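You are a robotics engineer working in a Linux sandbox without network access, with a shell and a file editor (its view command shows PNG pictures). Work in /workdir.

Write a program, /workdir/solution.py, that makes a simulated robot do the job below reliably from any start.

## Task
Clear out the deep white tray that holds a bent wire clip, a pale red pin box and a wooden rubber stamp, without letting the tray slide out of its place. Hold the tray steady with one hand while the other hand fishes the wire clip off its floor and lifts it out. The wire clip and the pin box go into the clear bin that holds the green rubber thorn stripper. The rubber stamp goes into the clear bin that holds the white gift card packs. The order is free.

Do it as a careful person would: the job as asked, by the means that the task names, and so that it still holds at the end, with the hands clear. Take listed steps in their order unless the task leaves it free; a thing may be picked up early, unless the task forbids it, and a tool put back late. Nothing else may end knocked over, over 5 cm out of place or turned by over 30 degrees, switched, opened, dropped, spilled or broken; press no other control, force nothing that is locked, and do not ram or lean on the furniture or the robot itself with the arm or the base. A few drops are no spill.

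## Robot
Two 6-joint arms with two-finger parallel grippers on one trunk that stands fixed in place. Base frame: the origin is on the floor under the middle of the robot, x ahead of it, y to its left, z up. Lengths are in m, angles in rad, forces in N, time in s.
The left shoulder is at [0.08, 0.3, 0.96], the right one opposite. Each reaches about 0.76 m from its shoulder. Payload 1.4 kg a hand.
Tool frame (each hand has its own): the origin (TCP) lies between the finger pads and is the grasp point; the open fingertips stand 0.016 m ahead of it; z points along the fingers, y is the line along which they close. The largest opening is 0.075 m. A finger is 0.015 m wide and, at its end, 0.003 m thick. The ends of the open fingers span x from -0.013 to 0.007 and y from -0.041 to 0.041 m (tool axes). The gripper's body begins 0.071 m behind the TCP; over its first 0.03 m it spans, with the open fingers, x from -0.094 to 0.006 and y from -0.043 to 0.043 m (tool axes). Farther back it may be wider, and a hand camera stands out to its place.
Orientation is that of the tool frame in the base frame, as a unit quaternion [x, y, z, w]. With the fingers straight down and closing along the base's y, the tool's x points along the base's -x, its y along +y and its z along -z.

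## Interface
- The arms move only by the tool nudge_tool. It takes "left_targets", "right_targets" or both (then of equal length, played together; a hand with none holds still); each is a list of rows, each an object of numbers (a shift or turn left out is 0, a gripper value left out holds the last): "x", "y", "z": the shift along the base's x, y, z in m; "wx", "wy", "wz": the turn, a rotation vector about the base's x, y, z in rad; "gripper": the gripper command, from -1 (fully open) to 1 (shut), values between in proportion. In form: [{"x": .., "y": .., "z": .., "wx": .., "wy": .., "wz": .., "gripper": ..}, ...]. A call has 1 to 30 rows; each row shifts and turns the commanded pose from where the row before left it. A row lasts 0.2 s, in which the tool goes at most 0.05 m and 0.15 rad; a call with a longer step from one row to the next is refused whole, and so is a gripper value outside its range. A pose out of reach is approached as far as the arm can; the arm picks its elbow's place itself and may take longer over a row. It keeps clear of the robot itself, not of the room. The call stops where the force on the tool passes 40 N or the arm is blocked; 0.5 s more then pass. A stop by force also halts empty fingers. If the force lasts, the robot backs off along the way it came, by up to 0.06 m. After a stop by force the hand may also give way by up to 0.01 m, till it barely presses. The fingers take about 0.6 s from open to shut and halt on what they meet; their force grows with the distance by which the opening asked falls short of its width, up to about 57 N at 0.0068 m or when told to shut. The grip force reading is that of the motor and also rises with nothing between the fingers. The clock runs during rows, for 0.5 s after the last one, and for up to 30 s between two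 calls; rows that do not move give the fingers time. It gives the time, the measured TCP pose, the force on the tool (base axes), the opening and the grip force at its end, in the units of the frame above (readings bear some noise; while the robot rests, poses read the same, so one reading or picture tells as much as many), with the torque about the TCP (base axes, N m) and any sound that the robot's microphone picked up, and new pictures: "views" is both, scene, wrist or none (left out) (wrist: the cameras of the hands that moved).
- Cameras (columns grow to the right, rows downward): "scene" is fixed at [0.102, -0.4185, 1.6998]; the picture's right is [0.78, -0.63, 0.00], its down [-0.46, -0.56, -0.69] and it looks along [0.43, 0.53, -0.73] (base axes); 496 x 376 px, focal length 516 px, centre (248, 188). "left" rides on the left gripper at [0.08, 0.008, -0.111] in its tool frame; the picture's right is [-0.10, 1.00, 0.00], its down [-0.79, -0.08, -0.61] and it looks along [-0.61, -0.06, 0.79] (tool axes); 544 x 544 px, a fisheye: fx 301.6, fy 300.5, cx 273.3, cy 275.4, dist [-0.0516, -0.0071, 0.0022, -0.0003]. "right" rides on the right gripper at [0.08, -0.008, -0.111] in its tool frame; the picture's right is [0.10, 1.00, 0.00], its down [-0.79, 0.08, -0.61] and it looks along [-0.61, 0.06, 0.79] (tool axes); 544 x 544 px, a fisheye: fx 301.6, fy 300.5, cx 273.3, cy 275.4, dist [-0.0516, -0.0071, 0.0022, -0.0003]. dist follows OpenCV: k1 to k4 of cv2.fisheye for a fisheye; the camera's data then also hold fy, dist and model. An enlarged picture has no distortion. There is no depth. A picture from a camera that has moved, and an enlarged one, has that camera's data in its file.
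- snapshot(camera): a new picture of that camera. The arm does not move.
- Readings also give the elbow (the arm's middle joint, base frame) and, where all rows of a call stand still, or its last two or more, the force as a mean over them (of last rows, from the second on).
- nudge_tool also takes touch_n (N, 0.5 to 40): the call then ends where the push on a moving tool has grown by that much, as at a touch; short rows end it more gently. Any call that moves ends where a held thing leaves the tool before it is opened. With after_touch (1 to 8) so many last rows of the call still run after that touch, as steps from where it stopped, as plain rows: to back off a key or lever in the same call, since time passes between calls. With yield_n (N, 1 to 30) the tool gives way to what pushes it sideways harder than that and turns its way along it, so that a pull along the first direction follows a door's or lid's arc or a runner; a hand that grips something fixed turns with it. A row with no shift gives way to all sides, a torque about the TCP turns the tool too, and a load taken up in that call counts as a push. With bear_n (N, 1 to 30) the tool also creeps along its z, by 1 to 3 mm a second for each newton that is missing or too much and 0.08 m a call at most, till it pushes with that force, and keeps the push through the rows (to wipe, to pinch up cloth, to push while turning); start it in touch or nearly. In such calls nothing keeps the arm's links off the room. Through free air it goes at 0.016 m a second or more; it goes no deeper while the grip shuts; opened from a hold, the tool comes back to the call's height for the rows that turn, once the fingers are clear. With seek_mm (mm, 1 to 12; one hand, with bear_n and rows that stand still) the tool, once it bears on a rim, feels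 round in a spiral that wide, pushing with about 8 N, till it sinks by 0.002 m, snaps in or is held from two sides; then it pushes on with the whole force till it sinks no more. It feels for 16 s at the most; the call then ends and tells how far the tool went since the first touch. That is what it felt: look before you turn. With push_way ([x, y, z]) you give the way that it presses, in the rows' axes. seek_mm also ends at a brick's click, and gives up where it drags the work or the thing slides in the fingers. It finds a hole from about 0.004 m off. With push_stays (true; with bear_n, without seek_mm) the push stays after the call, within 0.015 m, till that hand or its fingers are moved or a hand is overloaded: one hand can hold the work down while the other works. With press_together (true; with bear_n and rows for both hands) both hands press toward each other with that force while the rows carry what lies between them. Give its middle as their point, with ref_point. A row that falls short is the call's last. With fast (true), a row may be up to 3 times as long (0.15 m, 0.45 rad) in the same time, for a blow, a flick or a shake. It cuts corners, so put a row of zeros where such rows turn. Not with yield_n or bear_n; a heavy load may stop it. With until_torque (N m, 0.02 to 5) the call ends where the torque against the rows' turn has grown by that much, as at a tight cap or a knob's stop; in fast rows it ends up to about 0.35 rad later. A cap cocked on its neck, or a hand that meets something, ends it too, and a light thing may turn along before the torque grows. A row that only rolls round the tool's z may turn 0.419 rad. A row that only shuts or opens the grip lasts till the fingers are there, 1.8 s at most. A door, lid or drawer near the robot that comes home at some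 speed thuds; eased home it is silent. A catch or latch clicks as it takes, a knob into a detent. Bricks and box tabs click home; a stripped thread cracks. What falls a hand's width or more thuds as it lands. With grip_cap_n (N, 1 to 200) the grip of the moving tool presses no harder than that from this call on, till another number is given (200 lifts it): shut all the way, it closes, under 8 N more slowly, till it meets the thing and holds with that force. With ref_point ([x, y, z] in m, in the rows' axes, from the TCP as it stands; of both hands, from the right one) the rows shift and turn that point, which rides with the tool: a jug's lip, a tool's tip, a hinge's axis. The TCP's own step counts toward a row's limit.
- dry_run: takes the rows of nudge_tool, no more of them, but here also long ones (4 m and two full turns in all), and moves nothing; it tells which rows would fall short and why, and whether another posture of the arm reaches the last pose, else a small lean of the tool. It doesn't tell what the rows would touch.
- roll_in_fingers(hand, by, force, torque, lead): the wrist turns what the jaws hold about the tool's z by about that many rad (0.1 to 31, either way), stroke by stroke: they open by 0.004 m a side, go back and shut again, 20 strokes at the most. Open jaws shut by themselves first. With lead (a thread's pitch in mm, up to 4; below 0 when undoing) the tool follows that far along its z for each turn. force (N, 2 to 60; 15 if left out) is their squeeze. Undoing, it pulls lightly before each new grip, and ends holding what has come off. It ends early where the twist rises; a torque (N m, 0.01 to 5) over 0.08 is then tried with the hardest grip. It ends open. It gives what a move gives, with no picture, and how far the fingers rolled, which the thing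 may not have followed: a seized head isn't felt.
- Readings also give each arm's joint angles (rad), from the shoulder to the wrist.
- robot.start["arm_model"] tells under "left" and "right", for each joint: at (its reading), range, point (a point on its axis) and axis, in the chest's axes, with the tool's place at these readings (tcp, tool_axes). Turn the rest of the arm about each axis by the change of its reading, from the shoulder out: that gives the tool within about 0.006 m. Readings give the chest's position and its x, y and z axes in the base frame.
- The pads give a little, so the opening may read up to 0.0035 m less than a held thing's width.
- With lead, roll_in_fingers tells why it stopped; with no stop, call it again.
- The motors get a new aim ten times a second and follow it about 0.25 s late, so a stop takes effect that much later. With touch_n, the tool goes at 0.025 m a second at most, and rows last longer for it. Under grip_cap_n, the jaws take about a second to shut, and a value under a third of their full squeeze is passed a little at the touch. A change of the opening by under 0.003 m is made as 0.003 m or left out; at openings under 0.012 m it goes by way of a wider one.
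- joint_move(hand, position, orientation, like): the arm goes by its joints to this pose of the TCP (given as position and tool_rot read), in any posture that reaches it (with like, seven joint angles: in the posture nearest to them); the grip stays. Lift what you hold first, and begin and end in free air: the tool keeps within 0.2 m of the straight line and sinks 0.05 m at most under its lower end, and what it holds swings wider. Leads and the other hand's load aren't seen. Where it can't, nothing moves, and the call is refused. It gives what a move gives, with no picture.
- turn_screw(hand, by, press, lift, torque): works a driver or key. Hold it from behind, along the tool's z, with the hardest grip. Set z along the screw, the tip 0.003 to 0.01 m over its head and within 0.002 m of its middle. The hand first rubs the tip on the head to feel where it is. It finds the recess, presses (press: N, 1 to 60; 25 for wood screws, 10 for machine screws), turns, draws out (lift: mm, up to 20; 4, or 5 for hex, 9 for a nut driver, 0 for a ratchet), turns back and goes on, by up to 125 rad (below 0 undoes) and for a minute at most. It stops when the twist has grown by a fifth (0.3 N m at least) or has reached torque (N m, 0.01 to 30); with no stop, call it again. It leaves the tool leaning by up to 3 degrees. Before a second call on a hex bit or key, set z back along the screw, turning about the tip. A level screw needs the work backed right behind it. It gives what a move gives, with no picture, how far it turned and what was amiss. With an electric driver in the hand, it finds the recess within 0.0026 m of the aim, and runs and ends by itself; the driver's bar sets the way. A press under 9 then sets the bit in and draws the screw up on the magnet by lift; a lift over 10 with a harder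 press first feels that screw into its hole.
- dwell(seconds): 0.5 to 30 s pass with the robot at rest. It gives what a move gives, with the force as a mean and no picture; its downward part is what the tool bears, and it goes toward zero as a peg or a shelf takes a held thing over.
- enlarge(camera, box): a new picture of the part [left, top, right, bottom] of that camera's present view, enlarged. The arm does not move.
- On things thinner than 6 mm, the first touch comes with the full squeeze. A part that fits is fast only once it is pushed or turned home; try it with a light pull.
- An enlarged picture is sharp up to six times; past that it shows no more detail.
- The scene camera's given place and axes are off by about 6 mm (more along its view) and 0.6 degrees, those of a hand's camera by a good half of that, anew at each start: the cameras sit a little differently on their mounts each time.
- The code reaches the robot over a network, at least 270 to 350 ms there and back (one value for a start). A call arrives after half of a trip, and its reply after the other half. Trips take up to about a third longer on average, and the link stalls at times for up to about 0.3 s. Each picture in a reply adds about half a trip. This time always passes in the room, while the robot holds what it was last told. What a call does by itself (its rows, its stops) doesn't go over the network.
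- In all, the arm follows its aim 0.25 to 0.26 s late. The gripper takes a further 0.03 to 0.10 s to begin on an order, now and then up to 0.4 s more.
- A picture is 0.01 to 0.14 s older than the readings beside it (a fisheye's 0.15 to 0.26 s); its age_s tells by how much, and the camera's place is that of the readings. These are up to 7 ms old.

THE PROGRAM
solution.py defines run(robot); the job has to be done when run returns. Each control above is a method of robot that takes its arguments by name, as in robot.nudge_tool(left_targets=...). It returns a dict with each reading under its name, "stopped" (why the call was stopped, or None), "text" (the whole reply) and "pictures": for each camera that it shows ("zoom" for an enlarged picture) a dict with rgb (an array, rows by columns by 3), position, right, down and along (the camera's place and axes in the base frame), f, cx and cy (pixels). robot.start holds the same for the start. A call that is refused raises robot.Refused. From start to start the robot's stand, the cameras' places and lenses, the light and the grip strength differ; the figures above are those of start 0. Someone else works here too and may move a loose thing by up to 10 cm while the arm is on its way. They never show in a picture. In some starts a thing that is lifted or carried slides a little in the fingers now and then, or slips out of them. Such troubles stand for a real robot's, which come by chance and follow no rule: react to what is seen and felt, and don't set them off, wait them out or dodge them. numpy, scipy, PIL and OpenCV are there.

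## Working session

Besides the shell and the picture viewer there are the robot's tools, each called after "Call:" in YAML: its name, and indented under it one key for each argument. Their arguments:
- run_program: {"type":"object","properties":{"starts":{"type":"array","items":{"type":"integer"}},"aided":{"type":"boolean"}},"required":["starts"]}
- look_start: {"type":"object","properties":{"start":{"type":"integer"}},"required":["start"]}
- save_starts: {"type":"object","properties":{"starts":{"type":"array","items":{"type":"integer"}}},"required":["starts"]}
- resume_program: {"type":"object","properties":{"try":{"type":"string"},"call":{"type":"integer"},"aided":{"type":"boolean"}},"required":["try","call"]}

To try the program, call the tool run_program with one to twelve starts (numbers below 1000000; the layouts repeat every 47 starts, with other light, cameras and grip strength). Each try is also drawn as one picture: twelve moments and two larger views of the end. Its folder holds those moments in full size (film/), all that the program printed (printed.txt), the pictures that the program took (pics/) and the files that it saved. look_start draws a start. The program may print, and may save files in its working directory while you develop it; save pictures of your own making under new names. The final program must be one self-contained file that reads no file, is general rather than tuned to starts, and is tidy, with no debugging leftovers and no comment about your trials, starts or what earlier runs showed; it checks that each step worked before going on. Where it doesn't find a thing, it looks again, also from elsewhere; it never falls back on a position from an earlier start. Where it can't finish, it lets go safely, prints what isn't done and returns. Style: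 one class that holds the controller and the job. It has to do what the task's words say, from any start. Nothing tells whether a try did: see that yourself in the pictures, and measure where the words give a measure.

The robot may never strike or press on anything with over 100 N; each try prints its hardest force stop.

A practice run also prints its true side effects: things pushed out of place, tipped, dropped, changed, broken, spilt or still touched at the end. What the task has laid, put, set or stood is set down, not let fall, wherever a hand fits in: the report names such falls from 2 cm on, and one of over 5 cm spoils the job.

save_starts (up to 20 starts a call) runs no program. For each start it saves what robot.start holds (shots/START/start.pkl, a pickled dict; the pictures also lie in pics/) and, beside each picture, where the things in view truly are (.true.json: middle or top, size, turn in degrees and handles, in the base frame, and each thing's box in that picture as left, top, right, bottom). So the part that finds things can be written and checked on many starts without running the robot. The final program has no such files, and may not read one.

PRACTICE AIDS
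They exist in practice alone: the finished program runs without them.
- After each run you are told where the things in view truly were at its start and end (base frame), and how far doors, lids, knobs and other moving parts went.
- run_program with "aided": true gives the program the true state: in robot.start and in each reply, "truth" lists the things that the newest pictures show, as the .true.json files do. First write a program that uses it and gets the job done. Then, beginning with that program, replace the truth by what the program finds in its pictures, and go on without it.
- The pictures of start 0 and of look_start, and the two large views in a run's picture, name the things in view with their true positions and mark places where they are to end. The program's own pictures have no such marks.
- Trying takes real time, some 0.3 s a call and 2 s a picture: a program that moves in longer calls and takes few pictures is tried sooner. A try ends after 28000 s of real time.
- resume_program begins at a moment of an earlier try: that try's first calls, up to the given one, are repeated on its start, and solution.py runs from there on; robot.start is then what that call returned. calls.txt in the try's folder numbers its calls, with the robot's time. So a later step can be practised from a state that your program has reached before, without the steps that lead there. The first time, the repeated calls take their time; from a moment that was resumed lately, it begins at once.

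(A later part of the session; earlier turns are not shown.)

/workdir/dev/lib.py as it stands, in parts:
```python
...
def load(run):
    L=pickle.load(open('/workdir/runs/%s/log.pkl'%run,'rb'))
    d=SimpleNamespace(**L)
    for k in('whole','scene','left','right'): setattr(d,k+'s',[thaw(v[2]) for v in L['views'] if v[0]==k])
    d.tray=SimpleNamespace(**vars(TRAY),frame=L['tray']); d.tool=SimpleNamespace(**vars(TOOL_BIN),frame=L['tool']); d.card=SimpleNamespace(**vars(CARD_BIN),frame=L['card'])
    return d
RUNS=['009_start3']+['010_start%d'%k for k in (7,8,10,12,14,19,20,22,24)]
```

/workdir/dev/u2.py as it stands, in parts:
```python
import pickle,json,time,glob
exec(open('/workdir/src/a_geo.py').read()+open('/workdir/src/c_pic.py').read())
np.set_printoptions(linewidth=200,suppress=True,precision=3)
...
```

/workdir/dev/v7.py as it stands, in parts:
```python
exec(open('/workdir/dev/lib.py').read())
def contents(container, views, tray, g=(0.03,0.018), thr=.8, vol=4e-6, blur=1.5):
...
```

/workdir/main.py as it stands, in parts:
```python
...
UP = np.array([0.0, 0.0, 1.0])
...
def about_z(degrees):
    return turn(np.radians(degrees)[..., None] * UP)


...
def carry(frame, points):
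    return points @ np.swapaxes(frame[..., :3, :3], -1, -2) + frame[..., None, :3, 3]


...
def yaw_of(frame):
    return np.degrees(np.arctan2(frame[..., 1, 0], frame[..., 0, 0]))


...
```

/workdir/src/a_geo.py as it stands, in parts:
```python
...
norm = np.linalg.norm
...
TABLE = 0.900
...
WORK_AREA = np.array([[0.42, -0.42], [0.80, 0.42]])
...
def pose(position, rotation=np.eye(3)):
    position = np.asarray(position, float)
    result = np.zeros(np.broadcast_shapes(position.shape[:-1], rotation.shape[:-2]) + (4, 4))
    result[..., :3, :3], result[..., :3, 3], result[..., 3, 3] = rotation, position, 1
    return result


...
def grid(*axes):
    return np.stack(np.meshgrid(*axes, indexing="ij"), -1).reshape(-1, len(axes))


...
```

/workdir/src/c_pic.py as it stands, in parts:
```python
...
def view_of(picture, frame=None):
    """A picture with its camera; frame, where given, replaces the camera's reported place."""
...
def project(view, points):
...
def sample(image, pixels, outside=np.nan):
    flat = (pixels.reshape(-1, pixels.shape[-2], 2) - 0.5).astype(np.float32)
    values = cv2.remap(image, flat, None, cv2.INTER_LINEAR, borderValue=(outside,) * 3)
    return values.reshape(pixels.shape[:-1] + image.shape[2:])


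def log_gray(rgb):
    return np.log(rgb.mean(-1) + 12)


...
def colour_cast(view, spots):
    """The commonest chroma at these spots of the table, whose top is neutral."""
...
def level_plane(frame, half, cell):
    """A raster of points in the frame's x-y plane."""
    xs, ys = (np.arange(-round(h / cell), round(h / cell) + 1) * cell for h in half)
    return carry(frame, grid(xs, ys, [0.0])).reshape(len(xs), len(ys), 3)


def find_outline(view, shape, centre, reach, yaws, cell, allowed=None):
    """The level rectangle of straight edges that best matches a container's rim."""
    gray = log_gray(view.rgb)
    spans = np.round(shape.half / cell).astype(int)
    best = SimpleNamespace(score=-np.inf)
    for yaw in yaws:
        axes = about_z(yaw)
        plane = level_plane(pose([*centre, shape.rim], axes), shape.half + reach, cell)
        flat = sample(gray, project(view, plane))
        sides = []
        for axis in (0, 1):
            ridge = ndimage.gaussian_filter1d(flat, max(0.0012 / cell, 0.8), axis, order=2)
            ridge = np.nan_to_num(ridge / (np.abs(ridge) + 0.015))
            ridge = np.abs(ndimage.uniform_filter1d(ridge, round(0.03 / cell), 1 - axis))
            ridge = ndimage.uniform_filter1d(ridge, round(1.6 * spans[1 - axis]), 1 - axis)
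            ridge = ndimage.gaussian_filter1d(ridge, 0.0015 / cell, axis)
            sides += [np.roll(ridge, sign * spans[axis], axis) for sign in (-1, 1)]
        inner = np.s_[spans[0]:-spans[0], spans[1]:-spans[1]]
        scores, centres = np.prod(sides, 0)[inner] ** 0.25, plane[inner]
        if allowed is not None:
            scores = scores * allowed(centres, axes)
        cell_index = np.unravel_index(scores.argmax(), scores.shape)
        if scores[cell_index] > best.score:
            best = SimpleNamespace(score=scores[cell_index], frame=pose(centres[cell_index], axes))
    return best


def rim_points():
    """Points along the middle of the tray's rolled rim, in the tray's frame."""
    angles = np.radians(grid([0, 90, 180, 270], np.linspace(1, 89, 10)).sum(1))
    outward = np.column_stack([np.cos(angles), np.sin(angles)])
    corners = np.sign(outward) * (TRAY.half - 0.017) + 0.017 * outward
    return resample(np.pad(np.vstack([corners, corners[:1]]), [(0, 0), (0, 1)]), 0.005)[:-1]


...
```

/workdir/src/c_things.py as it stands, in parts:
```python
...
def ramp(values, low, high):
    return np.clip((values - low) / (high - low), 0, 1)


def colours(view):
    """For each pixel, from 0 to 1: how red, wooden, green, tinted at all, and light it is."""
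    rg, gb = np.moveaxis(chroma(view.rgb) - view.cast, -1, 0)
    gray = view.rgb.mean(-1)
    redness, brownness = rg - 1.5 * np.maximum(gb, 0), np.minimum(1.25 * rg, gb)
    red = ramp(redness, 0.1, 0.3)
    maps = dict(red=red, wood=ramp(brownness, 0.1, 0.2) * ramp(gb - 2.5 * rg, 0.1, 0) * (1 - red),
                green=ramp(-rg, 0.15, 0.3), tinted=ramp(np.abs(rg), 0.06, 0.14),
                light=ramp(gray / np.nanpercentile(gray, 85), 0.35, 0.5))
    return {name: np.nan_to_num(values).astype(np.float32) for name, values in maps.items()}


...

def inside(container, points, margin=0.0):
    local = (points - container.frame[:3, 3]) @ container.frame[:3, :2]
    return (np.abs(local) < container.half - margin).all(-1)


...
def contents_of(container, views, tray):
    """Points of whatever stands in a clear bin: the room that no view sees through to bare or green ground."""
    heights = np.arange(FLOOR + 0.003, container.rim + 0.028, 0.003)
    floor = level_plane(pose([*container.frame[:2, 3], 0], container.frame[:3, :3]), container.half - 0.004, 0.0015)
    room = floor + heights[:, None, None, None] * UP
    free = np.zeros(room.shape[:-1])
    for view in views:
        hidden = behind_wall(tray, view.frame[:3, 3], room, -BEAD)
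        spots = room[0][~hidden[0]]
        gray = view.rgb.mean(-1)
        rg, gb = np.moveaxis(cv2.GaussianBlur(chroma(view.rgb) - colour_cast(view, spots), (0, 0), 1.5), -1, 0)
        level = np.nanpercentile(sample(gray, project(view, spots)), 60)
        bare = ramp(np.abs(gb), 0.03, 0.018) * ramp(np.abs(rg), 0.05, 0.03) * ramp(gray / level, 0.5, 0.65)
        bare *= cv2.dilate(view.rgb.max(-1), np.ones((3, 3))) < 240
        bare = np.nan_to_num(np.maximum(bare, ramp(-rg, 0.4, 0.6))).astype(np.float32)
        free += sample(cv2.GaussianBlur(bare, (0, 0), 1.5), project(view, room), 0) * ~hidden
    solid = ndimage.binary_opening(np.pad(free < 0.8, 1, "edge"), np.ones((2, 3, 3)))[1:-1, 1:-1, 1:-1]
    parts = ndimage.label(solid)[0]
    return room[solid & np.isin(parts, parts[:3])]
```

View /workdir/view/m.png

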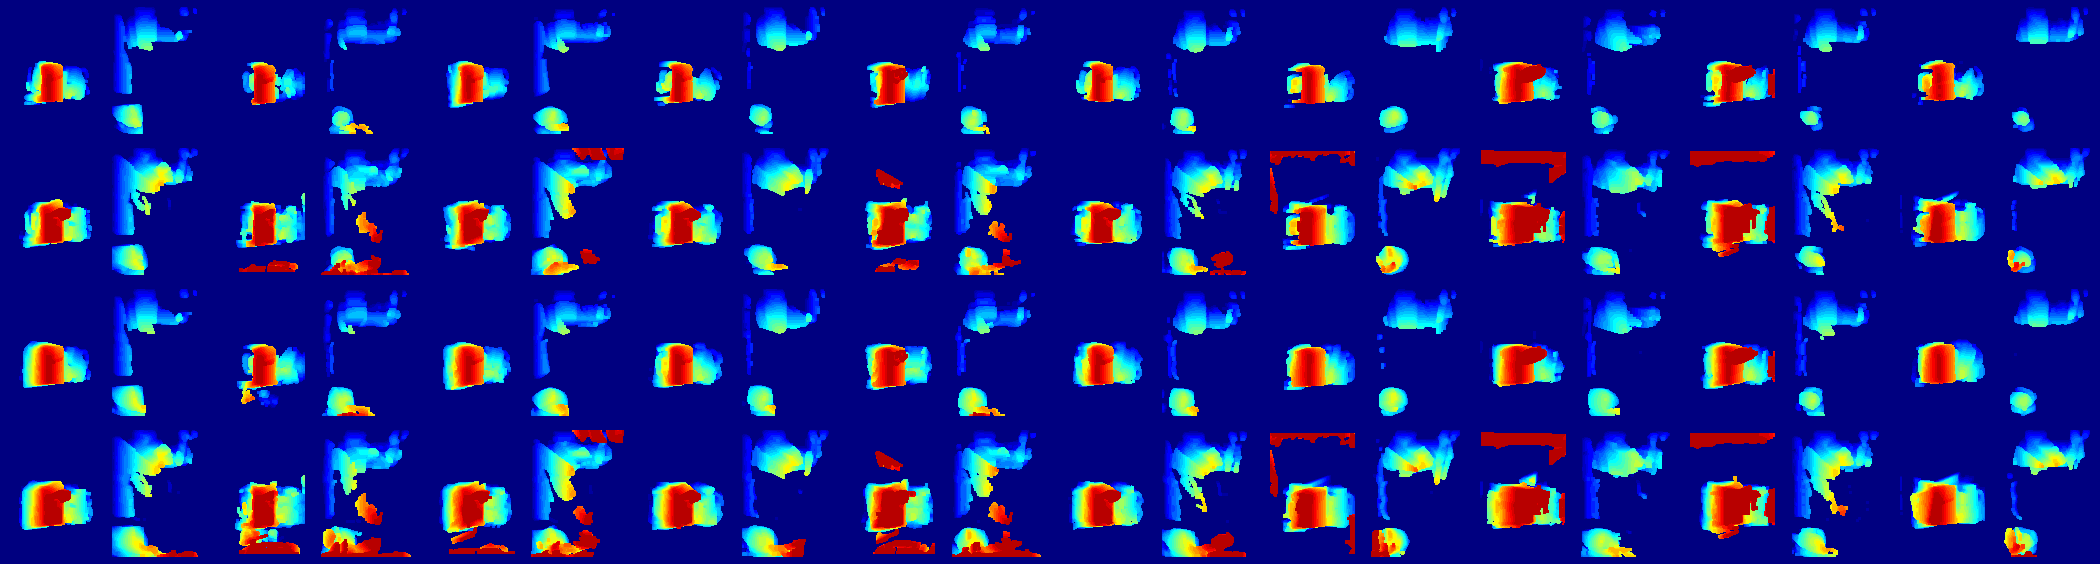

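```bash
cd /workdir; python3 - <<'E'
s=open('/workdir/src/c_things.py').read()
s=s.replace("bare = ramp(np.abs(gb), 0.03, 0.018) * ramp(np.abs(rg), 0.05, 0.03) * ramp(gray / level, 0.5, 0.65)",
 "bare = ramp(gb, 0.022, 0.008) * ramp(np.maximum(-gb, np.abs(rg)), 0.05, 0.03) * ramp(gray / level, 0.5, 0.65)")
s=s.replace("free < 0.8","free < 0.7")
s=s.replace("    return room[solid & np.isin(parts, parts[:3])]","    return room[solid & (np.isin(parts, parts[:3]) | (np.bincount(parts.ravel())[parts] > 700))]")
s=s.replace("""green=ramp(-rg, 0.15, 0.3), tinted=ramp(np.abs(rg), 0.06, 0.14),
                light=ramp(gray / np.nanpercentile(gray, 85), 0.35, 0.5))""","""green=ramp(-rg, 0.15, 0.3), tinted=ramp(np.abs(rg), 0.06, 0.14), light=light,
                cream=light * ramp(np.abs(gb - 0.05), 0.04, 0.02) * ramp(np.abs(rg - 0.02), 0.06, 0.04))""")
s=s.replace("    red = ramp(redness, 0.1, 0.3)\n","    red, light = ramp(redness, 0.1, 0.3), ramp(gray / np.nanpercentile(gray, 85), 0.35, 0.5)\n")
s=s.replace("how red, wooden, green, tinted at all, and light it is","how red, wooden, green, cream, tinted at all, and light it is")
s=s.replace('''def inside(container''','''def colour_spots(view, colour, height, count):
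    """The places of the work area, at this height, that show most of a colour, and how much (0 to 1)."""
    plane = level_plane(pose([*WORK_AREA.mean(0), height]), np.diff(WORK_AREA, axis=0)[0] / 2, 0.003)
    amounts = ndimage.gaussian_filter(sample(colours(view)[colour], project(view, plane), 0), 4)
    amounts[amounts < ndimage.maximum_filter(amounts, 25)] = 0
    order = np.argsort(-amounts.ravel())[:count]
    return [(spot, amount) for spot, amount in zip(plane.reshape(-1, 3)[order], amounts.ravel()[order]) if amount > 0.1]


def inside(container''')
open('/workdir/src/c_things.py','w').write(s)
s=open('/workdir/src/a_geo.py').read()
a=s.index('TRAY = ');b=s.index('BEAD')
s=s[:a]+'''# Containers: half the size of the rim, its height, the slope of the walls, and the colours of what they hold.
TRAY = dict(name="tray", half=np.array([0.0742, 0.1217]), rim=TABLE + 0.070, lean=0.15, marks=("red", "wood"))
TOOL_BIN = dict(name="bin with the thorn stripper", half=np.array([0.0988, 0.0718]), rim=TABLE + 0.067, lean=0.05,
                marks=("green",))
CARD_BIN = dict(name="bin with the gift cards", half=np.array([0.0938, 0.0663]), rim=TABLE + 0.067, lean=0.05,
                marks=("cream",))
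CORNER = 0.017
'''+s[b:]
open('/workdir/src/a_geo.py','w').write(s)
s=open('/workdir/src/c_pic.py').read()
s=s.replace('(TRAY.half - 0.017) + 0.017 * outward','(TRAY["half"] - CORNER) + CORNER * outward')
s=s.replace("def find_outline(view, shape, centre, reach, yaws, cell, allowed=None):","def find_outline(view, shape, centre, reach, yaws, cell, others=()):")
s=s.replace('''that best matches a container's rim."""''','''that best matches a container's rim, clear of the others."""''')
s=s.replace('''        scores, centres = np.prod(sides, 0)[inner] ** 0.25, plane[inner]
        if allowed is not None:
            scores = scores * allowed(centres, axes)
''','''        scores, centres = np.prod(sides, 0)[inner] ** 0.25, plane[inner]
        for other in others:
            scores *= ndimage.uniform_filter(1.0 * inside(other, plane), 2 * spans)[inner] < 0.02
''')
open('/workdir/src/c_pic.py','w').write(s)
s=open('/workdir/dev/lib.py').read()
s=s.replace('**vars(TRAY)','**TRAY').replace('**vars(TOOL_BIN)','**TOOL_BIN').replace('**vars(CARD_BIN)','**CARD_BIN')
open('/workdir/dev/lib.py','w').write(s)
E
cat > dev/v8.py <<'E'
exec(open('/workdir/dev/lib.py').read())
def rough(view,c,others):
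    spots=[s for m in c.marks for s in colour_spots(view,m,TABLE+.03,4) if not any(inside(o,s[0],-.0) for o in others)]
    out=[]
    for p,a in spots[:3]:
        f=find_outline(view,c,p[:2],.11,np.arange(-90,90,3.),.002,others)
        ok=inside(SimpleNamespace(frame=f.frame,half=c.half),p,-.03)
        out.append((f.score*ok,a,f))
    return sorted(out,key=lambda o:-o[0])
for k in range(int(sys.argv[1]),36,2):
    st=pickle.load(open('shots/%d/start.pkl'%k,'rb')); v=view_of(st['pictures']['scene'])
    v.cast=colour_cast(v,grid(np.arange(0.48, 0.85, 0.004), np.arange(-0.45, 0.45, 0.004), [TABLE]))
    T={t['name']:t for t in json.load(open(glob.glob('shots/%d/pics/*scene.true.json'%k)[0]))['things']}
    y0=T['ribbon tray']['centre'][1]
    others=[];line='%d'%k
    for C,tr in((TRAY,[.54,y0]),(TOOL_BIN,[.56,y0+.215]),(CARD_BIN,[.56,y0-.205])):
        c=SimpleNamespace(**C); o=rough(v,c,others)
        if not o: line+=' | none';continue
        c.frame=o[0][2].frame;others.append(c)
        line+=' | '+' '.join('%.2f(%.1f,%.0f)'%(s,a,norm(f.frame[:2,3]-tr)*1e3) for s,a,f in o)
    print(line,flush=True)
E
python3 dev/v8.py 0 > /tmp/a.txt & python3 dev/v8.py 1 >/tmp/b.txt; wait; cat /tmp/a.txt /tmp/b.txt
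python3 - <<'E'
exec(open('/workdir/dev/lib.py').read())
st=pickle.load(open('shots/0/start.pkl','rb'));np.set_printoptions(precision=2);print(np.array(st['arm_model']['left']['range']).T)
E
```

```text
0 | 0.86(1.0,13) 0.86(0.8,13) 0.71(0.5,405) | 0.63(1.0,16) | 0.76(0.9,13) 0.46(0.3,576) 0.00(0.3,53)
2 | 0.88(0.9,2) 0.88(0.8,3) 0.00(0.6,248) | 0.76(1.0,3) | 0.78(0.9,3) 0.68(0.9,4) 0.39(0.9,474)
4 | 0.85(0.8,7) 0.83(1.0,7) 0.00(0.6,328) | 0.66(1.0,11) | 0.44(1.0,383) 0.36(1.0,402) 0.34(1.0,558)
6 | 0.84(1.0,16) 0.83(0.8,17) 0.74(0.5,442) | 0.61(1.0,17) | 0.69(0.9,24) 0.44(0.9,287) 0.40(0.8,467)
8 | 0.84(0.8,12) 0.80(0.9,12) 0.00(0.5,261) | 0.71(1.0,10) | 0.73(0.9,9) 0.37(0.9,185) 0.32(0.9,410)
10 | 0.84(0.8,19) 0.84(1.0,17) 0.72(0.5,458) | 0.55(1.0,19) | 0.73(0.9,9) 0.47(1.0,714) 0.31(0.8,340)
12 | 0.84(0.8,4) 0.83(0.9,7) 0.00(0.3,246) | 0.74(1.0,8) | 0.80(0.9,9) 0.38(1.0,551) 0.33(1.0,455)
14 | 0.85(1.0,11) 0.82(0.8,9) 0.79(0.6,426) | 0.60(1.0,11) | 0.66(0.9,7) 0.42(0.9,566) 0.31(0.8,340)
16 | 0.83(0.8,8) 0.83(0.8,11) 0.00(0.1,174) | 0.73(1.0,8) | 0.36(1.0,243) 0.33(1.0,206) 0.30(1.0,516)
18 | 0.90(1.0,4) 0.87(0.9,4) 0.38(0.6,388) | 0.55(1.0,7) | 0.76(0.9,7) 0.37(0.8,587) 0.00(0.8,36)
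20 | 0.83(0.9,13) 0.83(0.9,13) 0.58(0.4,436) | 0.60(0.8,13) | 0.61(1.0,7) 0.41(1.0,531) 0.00(1.0,30)
22 | 0.81(1.0,8) 0.81(1.0,8) 0.43(0.6,405) | 0.55(1.0,12) | 0.73(0.8,7) 0.48(0.9,568) 0.38(0.9,49)
24 | 0.79(1.0,4) 0.79(0.9,4) 0.70(0.1,218) | 0.81(1.0,3) | 0.39(1.0,213) 0.35(0.9,421) 0.31(1.0,232)
26 | 0.84(0.9,8) 0.83(0.8,7) 0.61(0.2,203) | 0.73(1.0,4) | 0.74(0.9,8) 0.74(0.9,9) 0.00(0.8,290)
28 | 0.89(1.0,6) 0.85(0.9,11) 0.77(0.6,422) | 0.61(1.0,6) | 0.78(0.9,7) 0.51(0.9,595) 0.31(0.9,535)
30 | 0.82(1.0,8) 0.80(0.9,9) 0.74(0.2,225) | 0.82(1.0,10) | 0.40(1.0,25) 0.37(0.9,551) 0.00(1.0,375)
32 | 0.84(0.7,7) 0.81(1.0,6) 0.73(0.3,431) | 0.63(1.0,9) | 0.69(0.9,7) 0.42(0.7,523) 0.39(0.7,559)
34 | 0.81(0.9,7) 0.81(0.8,7) 0.00(0.2,86) | 0.65(1.0,6) | 0.36(1.0,358) 0.36(0.9,345) 0.36(1.0,298)
1 | 0.79(1.0,14) 0.79(0.9,14) 0.71(0.2,208) | 0.82(1.0,10) | 0.45(1.0,181) 0.44(1.0,182) 0.00(1.0,180)
3 | 0.86(0.9,7) 0.84(0.9,8) 0.45(0.5,421) | 0.50(1.0,11) | 0.77(0.9,8) 0.31(1.0,409) 0.00(1.0,571)
5 | 0.86(1.0,9) 0.82(1.0,10) 0.47(0.6,391) | 0.56(1.0,4) | 0.71(0.9,3) 0.00(0.9,513) 0.00(0.9,415)
7 | 0.83(0.9,15) 0.83(0.8,15) 0.00(0.5,280) | 0.73(1.0,15) | 0.68(1.0,13) 0.30(0.9,598) 0.30(1.0,524)
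9 | 0.78(1.0,16) 0.78(0.9,16) 0.69(0.1,222) | 0.71(1.0,20) | 0.32(1.0,259) 0.32(1.0,259) 0.00(1.0,30)
11 | 0.84(0.9,8) 0.61(0.2,216) 0.00(0.3,281) | 0.72(1.0,6) | 0.41(1.0,484) 0.41(1.0,350) 0.39(1.0,188)
13 | 0.82(1.0,10) 0.80(0.1,426) 0.62(0.1,221) | 0.68(1.0,10) | 0.53(1.0,36) 0.37(1.0,198) 0.33(1.0,301)
15 | 0.82(0.9,17) 0.82(0.8,17) 0.58(0.2,206) | 0.71(1.0,18) | 0.66(1.0,18) 0.66(0.9,18) 0.31(0.9,611)
17 | 0.80(0.8,10) 0.79(0.9,9) 0.00(0.4,268) | 0.68(1.0,11) | 0.72(0.9,4) 0.71(0.9,5) 0.00(0.9,408)
19 | 0.81(1.0,17) 0.79(0.9,18) 0.67(0.1,181) | 0.79(1.0,15) | 0.48(1.0,244) 0.48(1.0,244) 0.36(1.0,507)
21 | 0.79(1.0,4) 0.79(0.8,4) 0.65(0.2,226) | 0.69(1.0,4) | 0.40(1.0,530) 0.36(1.0,123) 0.00(1.0,43)
23 | 0.82(0.9,3) 0.81(0.9,4) 0.42(0.6,354) | 0.53(0.9,11) | 0.67(1.0,3) 0.44(1.0,596) 0.00(0.7,28)
25 | 0.84(1.0,20) 0.83(0.8,21) 0.74(0.5,455) | 0.60(1.0,23) | 0.65(0.9,23) 0.49(0.7,599) 0.34(0.8,470)
27 | 0.81(0.9,13) 0.79(1.0,11) 0.73(0.1,217) | 0.73(1.0,8) | 0.40(1.0,168) 0.38(1.0,167) 0.00(1.0,230)
29 | 0.80(1.0,12) 0.76(0.9,11) 0.68(0.2,215) | 0.83(1.0,5) | 0.51(0.8,10) 0.41(0.9,571) 0.39(1.0,173)
31 | 0.83(0.8,6) 0.82(1.0,12) 0.55(0.2,148) | 0.54(0.8,4) | 0.59(1.0,5) 0.55(0.7,521) 0.37(0.7,365)
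33 | 0.82(0.9,6) 0.80(1.0,9) 0.39(0.6,362) | 0.56(1.0,9) | 0.73(1.0,0) 0.43(1.0,676) 0.00(1.0,534)
35 | 0.86(0.9,8) 0.82(0.9,9) 0.46(0.5,398) | 0.59(0.8,25) | 0.68(1.0,9) 0.44(1.0,473) 0.00(0.9,30)
[[-2.58 -1.54  0.    0.03 -1.54  0.03 -2.06]
 [ 3.02  2.06  0.    3.05  1.54  3.11  2.06]]
```

```bash
cd /workdir; python3 - <<'E'
s=open('/workdir/src/c_things.py').read()
a=s.index('def colour_spots');b=s.index('def inside')
s=s[:a]+s[b:]
open('/workdir/src/c_things.py','w').write(s)
s=open('/workdir/src/c_pic.py').read()
a=s.index('def find_outline');b=s.index('def rim_points')
s=s[:a]+'''def find_outline(view, shape, centre, reach, yaws, cell, marks=(), others=()):
    """The level rectangle of straight edges that best matches a container's rim.

    It has to hold some of each of the marks (maps of a colour) and to keep clear of the others.
    """
    gray, maps = log_gray(view.rgb), colours(view)
    spans = np.round(shape.half / cell).astype(int)
    inner = np.s_[spans[0]:-spans[0], spans[1]:-spans[1]]

    def covered(values):
        return ndimage.uniform_filter(values, 2 * spans)[inner] * 4 * shape.half.prod()

    best = SimpleNamespace(score=-np.inf)
    for yaw in yaws:
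        axes = about_z(yaw)
        plane = level_plane(pose([*centre, shape.rim], axes), shape.half + np.abs(axes[:2, :2]) @ reach, cell)
        flat = sample(gray, project(view, plane))
        sides = []
        for axis in (0, 1):
            ridge = ndimage.gaussian_filter1d(flat, max(0.0012 / cell, 0.8), axis, order=2)
            ridge = np.nan_to_num(ridge / (np.abs(ridge) + 0.015))
            ridge = np.abs(ndimage.uniform_filter1d(ridge, round(0.03 / cell), 1 - axis))
            ridge = ndimage.uniform_filter1d(ridge, round(1.6 * spans[1 - axis]), 1 - axis)
            ridge = ndimage.gaussian_filter1d(ridge, 0.0015 / cell, axis)
            sides += [np.roll(ridge, sign * spans[axis], axis) for sign in (-1, 1)]
        centres = plane[inner]
        scores = np.abs(np.prod(sides, 0)[inner]) ** 0.25 * (np.abs(centres[..., :2] - centre) <= reach).all(-1)
        for mark in marks:
            scores *= ramp(covered(sample(maps[mark], project(view, plane - 0.025 * UP), 0)), 0, 0.0005)
        for other in others:
            scores *= covered(1.0 * inside(other, plane)) < 0.0004
        peak = np.unravel_index(scores.argmax(), scores.shape)
        if scores[peak] > best.score:
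            best = SimpleNamespace(score=scores[peak], frame=pose(centres[peak], axes))
    return best


'''+s[b:]
open('/workdir/src/c_pic.py','w').write(s)
E
cat > dev/v8.py <<'E'
exec(open('/workdir/dev/lib.py').read())
for k in range(int(sys.argv[1]),36,2):
    st=pickle.load(open('shots/%d/start.pkl'%k,'rb')); v=view_of(st['pictures']['scene'])
    v.cast=colour_cast(v,grid(np.arange(0.48, 0.85, 0.004), np.arange(-0.45, 0.45, 0.004), [TABLE]))
    T={t['name']:t for t in json.load(open(glob.glob('shots/%d/pics/*scene.true.json'%k)[0]))['things']}
    y0=T['ribbon tray']['centre'][1]
    others=[];line='%d'%k;t0=time.time()
    for C,tr in((TRAY,[.54,y0]),(TOOL_BIN,[.56,y0+.215]),(CARD_BIN,[.56,y0-.205])):
        c=SimpleNamespace(**C); f=find_outline(v,c,np.array([.6,0]),np.array([.12,.38]),np.arange(-90,90,3.),.002,c.marks,others)
        c.frame=f.frame;others.append(c)
        line+=' | %.2f %3.0f %3.0f'%(f.score,norm(f.frame[:2,3]-tr)*1e3,yaw_of(f.frame))
    print(line,'t%.0f'%(time.time()-t0),v.frame[:2,3].round(1),flush=True)
E
python3 dev/v8.py 0 > /tmp/a.txt & python3 dev/v8.py 1 >/tmp/b.txt; wait; paste /tmp/a.txt /tmp/b.txt
```

```text
0 | 0.86  13   0 | 0.63  16   0 | 0.77  12   0 t22 [ 0.1 -0.4]	1 | 0.80  16   0 | 0.85  11   0 | 0.52  19   0 t9 [0.9 0.5]
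2 | 0.88   3   0 | 0.76   5   0 | 0.72   2   0 t15 [ 1.  -0.2]	3 | 0.82   6   0 | 0.50  11   0 | 0.77   8   0 t7 [ 0.6 -0.5]
4 | 0.85   7   0 | 0.66  11   0 | 0.67   8   0 t6 [ 0.9 -0.5]	5 | 0.81   9   0 | 0.54   4   0 | 0.73   6   0 t11 [ 0.5 -0.6]
6 | 0.84  16   0 | 0.61  22   0 | 0.70  16   0 t6 [ 0.1 -0.5]	7 | 0.85  11   0 | 0.73  14   0 | 0.71  15   0 t6 [ 1.1 -0.2]
8 | 0.80  12   0 | 0.69  10   0 | 0.78   9   0 t6 [ 0.9 -0.4]	9 | 0.82  16   0 | 0.71  20   0 | 0.56   5   0 t27 [0.4 0.5]
10 | 0.80  18   0 | 0.55  20   0 | 0.73   9   0 t7 [ 0.3 -0.6]	11 | 0.84   8   0 | 0.72   6   0 | 0.54  10   0 t24 [0.5 0.7]
12 | 0.84   4   0 | 0.69   8   0 | 0.80   9   0 t9 [ 1.1 -0.3]	13 | 0.82  10   0 | 0.70   9   0 | 0.59  12   0 t25 [0.2 0.5]
14 | 0.85  11   0 | 0.56   9   0 | 0.66   7   0 t6 [ 0.4 -0.6]	15 | 0.80  18   0 | 0.71  17   0 | 0.68  16   0 t19 [1.1 0.1]
16 | 0.83   8   0 | 0.73   8   0 | 0.63  12   0 t6 [0.5 0.6]	17 | 0.80  10   0 | 0.69  11   0 | 0.71   5   0 t12 [ 1.  -0.2]
18 | 0.89   6   0 | 0.49   8   0 | 0.76   7   0 t6 [ 0.7 -0.5]	19 | 0.79  18   0 | 0.75  15   0 | 0.57  21  -3 t6 [0.5 0.5]
20 | 0.83  13   0 | 0.61  14   0 | 0.64   8   0 t5 [ 0.5 -0.7]	21 | 0.79   4   0 | 0.69   4   0 | 0.56   9   0 t6 [0.6 0.7]
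22 | 0.85   8   0 | 0.58  11   0 | 0.73   9   0 t8 [ 0.5 -0.6]	23 | 0.81   4   0 | 0.53   8   0 | 0.67   3   0 t12 [ 0.6 -0.7]
24 | 0.81   6   0 | 0.81   3   0 | 0.52   1   0 t16 [0.5 0.6]	25 | 0.81  21   0 | 0.61  22   0 | 0.65  23   0 t15 [ 0.2 -0.5]
26 | 0.83   7   0 | 0.73   4   0 | 0.72   9   0 t6 [1.  0.2]	27 | 0.79  11   0 | 0.83  10   0 | 0.54  17   0 t8 [0.6 0.5]
28 | 0.90   9   0 | 0.62   5   0 | 0.78   7   0 t9 [ 0.3 -0.5]	29 | 0.81  11   0 | 0.83   5   0 | 0.48  12   0 t6 [1.  0.4]
30 | 0.80   9   0 | 0.83  10   0 | 0.53  11   0 t17 [1.  0.5]	31 | 0.83   6   0 | 0.54   4   0 | 0.57   5   0 t6 [ 0.2 -0.7]
32 | 0.86   6   0 | 0.63   9   0 | 0.67   7   0 t18 [ 0.1 -0.6]	33 | 0.82   6   0 | 0.53   8   0 | 0.73   1   0 t6 [ 0.6 -0.6]
34 | 0.81   6   0 | 0.62   7   0 | 0.64   6   0 t15 [0.5 0.7]	35 | 0.86   8   0 | 0.59  25   0 | 0.71   9   0 t7 [ 0.5 -0.7]
```

```bash
cd /workdir; python3 - <<'E'
s=open('/workdir/src/c_pic.py').read()
s=s.replace("ridge = ndimage.gaussian_filter1d(ridge, 0.0015 / cell, axis)\n","ridge = ndimage.gaussian_filter1d(ridge, 0.0015 / cell, axis) + 0.001\n").replace("np.abs(np.prod(sides, 0)[inner]) ** 0.25","np.prod(sides, 0)[inner] ** 0.25")
open('/workdir/src/c_pic.py','w').write(s)
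E
cat > dev/v9.py <<'E'
exec(open('/workdir/dev/lib.py').read())
for r in RUNS:
    d=load(r)
    for b,dy,vs in ((d.card,-.205,[d.scenes[2]]+d.rights[:4]),(d.tool,.215,[d.scenes[1]]+d.lefts[:4])):
        tr=carry(d.tray.frame,np.array([[.02,dy,0]]))[0,:2];line=''
        for v in vs:
            f=find_outline(v,b,tr+[.004,-.003],np.array([.02,.02]),np.arange(-3,3.1,1),.001)
            line+=' | %.2f %4.0f %4.0f %2.0f'%(f.score,*(f.frame[:2,3]-tr)*1e3,yaw_of(f.frame))
        print(r[4:],line)
E
python3 dev/v9.py
```

```text
start3  | 0.60    0   -1  0 | 0.04   -5   16 -3 | 0.53    0   -2  0 | 0.54   -3   -1  0 | 0.50    2   -2 -1
start3  | 0.49    0   -1 -1 | 0.02    0  -22  0 | 0.38    1  -21  0 | 0.55   -2    1 -1 | 0.54    2   -1  0
start7  | 0.61    0    1  0 | 0.02   -6   17  0 | 0.45    1   -1 -1 | 0.54   -3   -1  0 | 0.49    1   -1  0
start7  | 0.63    1    0  0 | 0.02    2  -23  0 | 0.56    1    2 -1 | 0.58   -1    0  0 | 0.55    0    1  0
start8  | 0.73    1   -1  0 | 0.02   -4   17  0 | 0.48   -0   -2  1 | 0.54   -3   -1  0 | 0.49    2   -1  0
start8  | 0.60    0    1  0 | 0.02   -5  -20  0 | 0.43    1  -23  0 | 0.56   -1    0  0 | 0.57   -1    1  0
start10  | 0.62   -1   -2  0 | 0.02  -11   17  0 | 0.54    1   -1  0 | 0.57   -4   -1  0 | 0.51   -2   -2  0
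start10  | 0.61   -2   -1  0 | 0.02   -0  -21 -1 | 0.59    0    2  0 | 0.56    0    1  0 | 0.58   -2    1  0
start12  | 0.72    0    0  0 | 0.02    1   16  0 | 0.53    0   -3  0 | 0.52   -3    0  0 | 0.48    2   -3 -1
start12  | 0.63    1    0  0 | 0.02   -5  -22 -1 | 0.61    0    1  0 | 0.56   -1    1  0 | 0.53   -1    2  0
start14  | 0.60   -1   -1  1 | 0.02   -9   17  0 | 0.52    1   -1  1 | 0.56   -3   -1  1 | 0.50   -2   -0  1
start14  | 0.55    2    0  0 | 0.02   -5  -20  1 | 0.59   -0    2  1 | 0.54   -2    1  1 | 0.56   -0    1  1
start19  | 0.51    3    1  0 | 0.02    2   16 -1 | 0.52    0   -2  0 | 0.55   -4   -1  0 | 0.51    1    0  0
start19  | 0.68    0    1  0 | 0.02   -2  -19  1 | 0.61    0    2  0 | 0.54   -1    0  0 | 0.59   -2    2  0
start20  | 0.59    0   -2 -1 | 0.02   -8   17  0 | 0.51    1   -1 -1 | 0.56   -3   -1 -1 | 0.53   -1   -2 -1
start20  | 0.58    0    0 -1 | 0.02   -0  -20 -1 | 0.59    0    1 -1 | 0.56   -1    2  0 | 0.56   -1    3  0
start22  | 0.59    1   -1  0 | 0.02    1   17  0 | 0.44   -1   -2 -1 | 0.56   -3   -1  0 | 0.52   -1   -2 -1
start22  | 0.52    3    0  0 | 0.02   -1  -20  0 | 0.58    1    1  0 | 0.51   -1    0 -1 | 0.56   -1    1  0
start24  | 0.48   -3    1  0 | 0.02   -9   17  1 | 0.54   -1   -1  0 | 0.52   -4    0  0 | 0.50   -1   -3  0
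start24  | 0.69   -1    2  1 | 0.02    4  -23 -1 | 0.69    1    3  0 | 0.56    0    0  0 | 0.56   -2   -1  0
```

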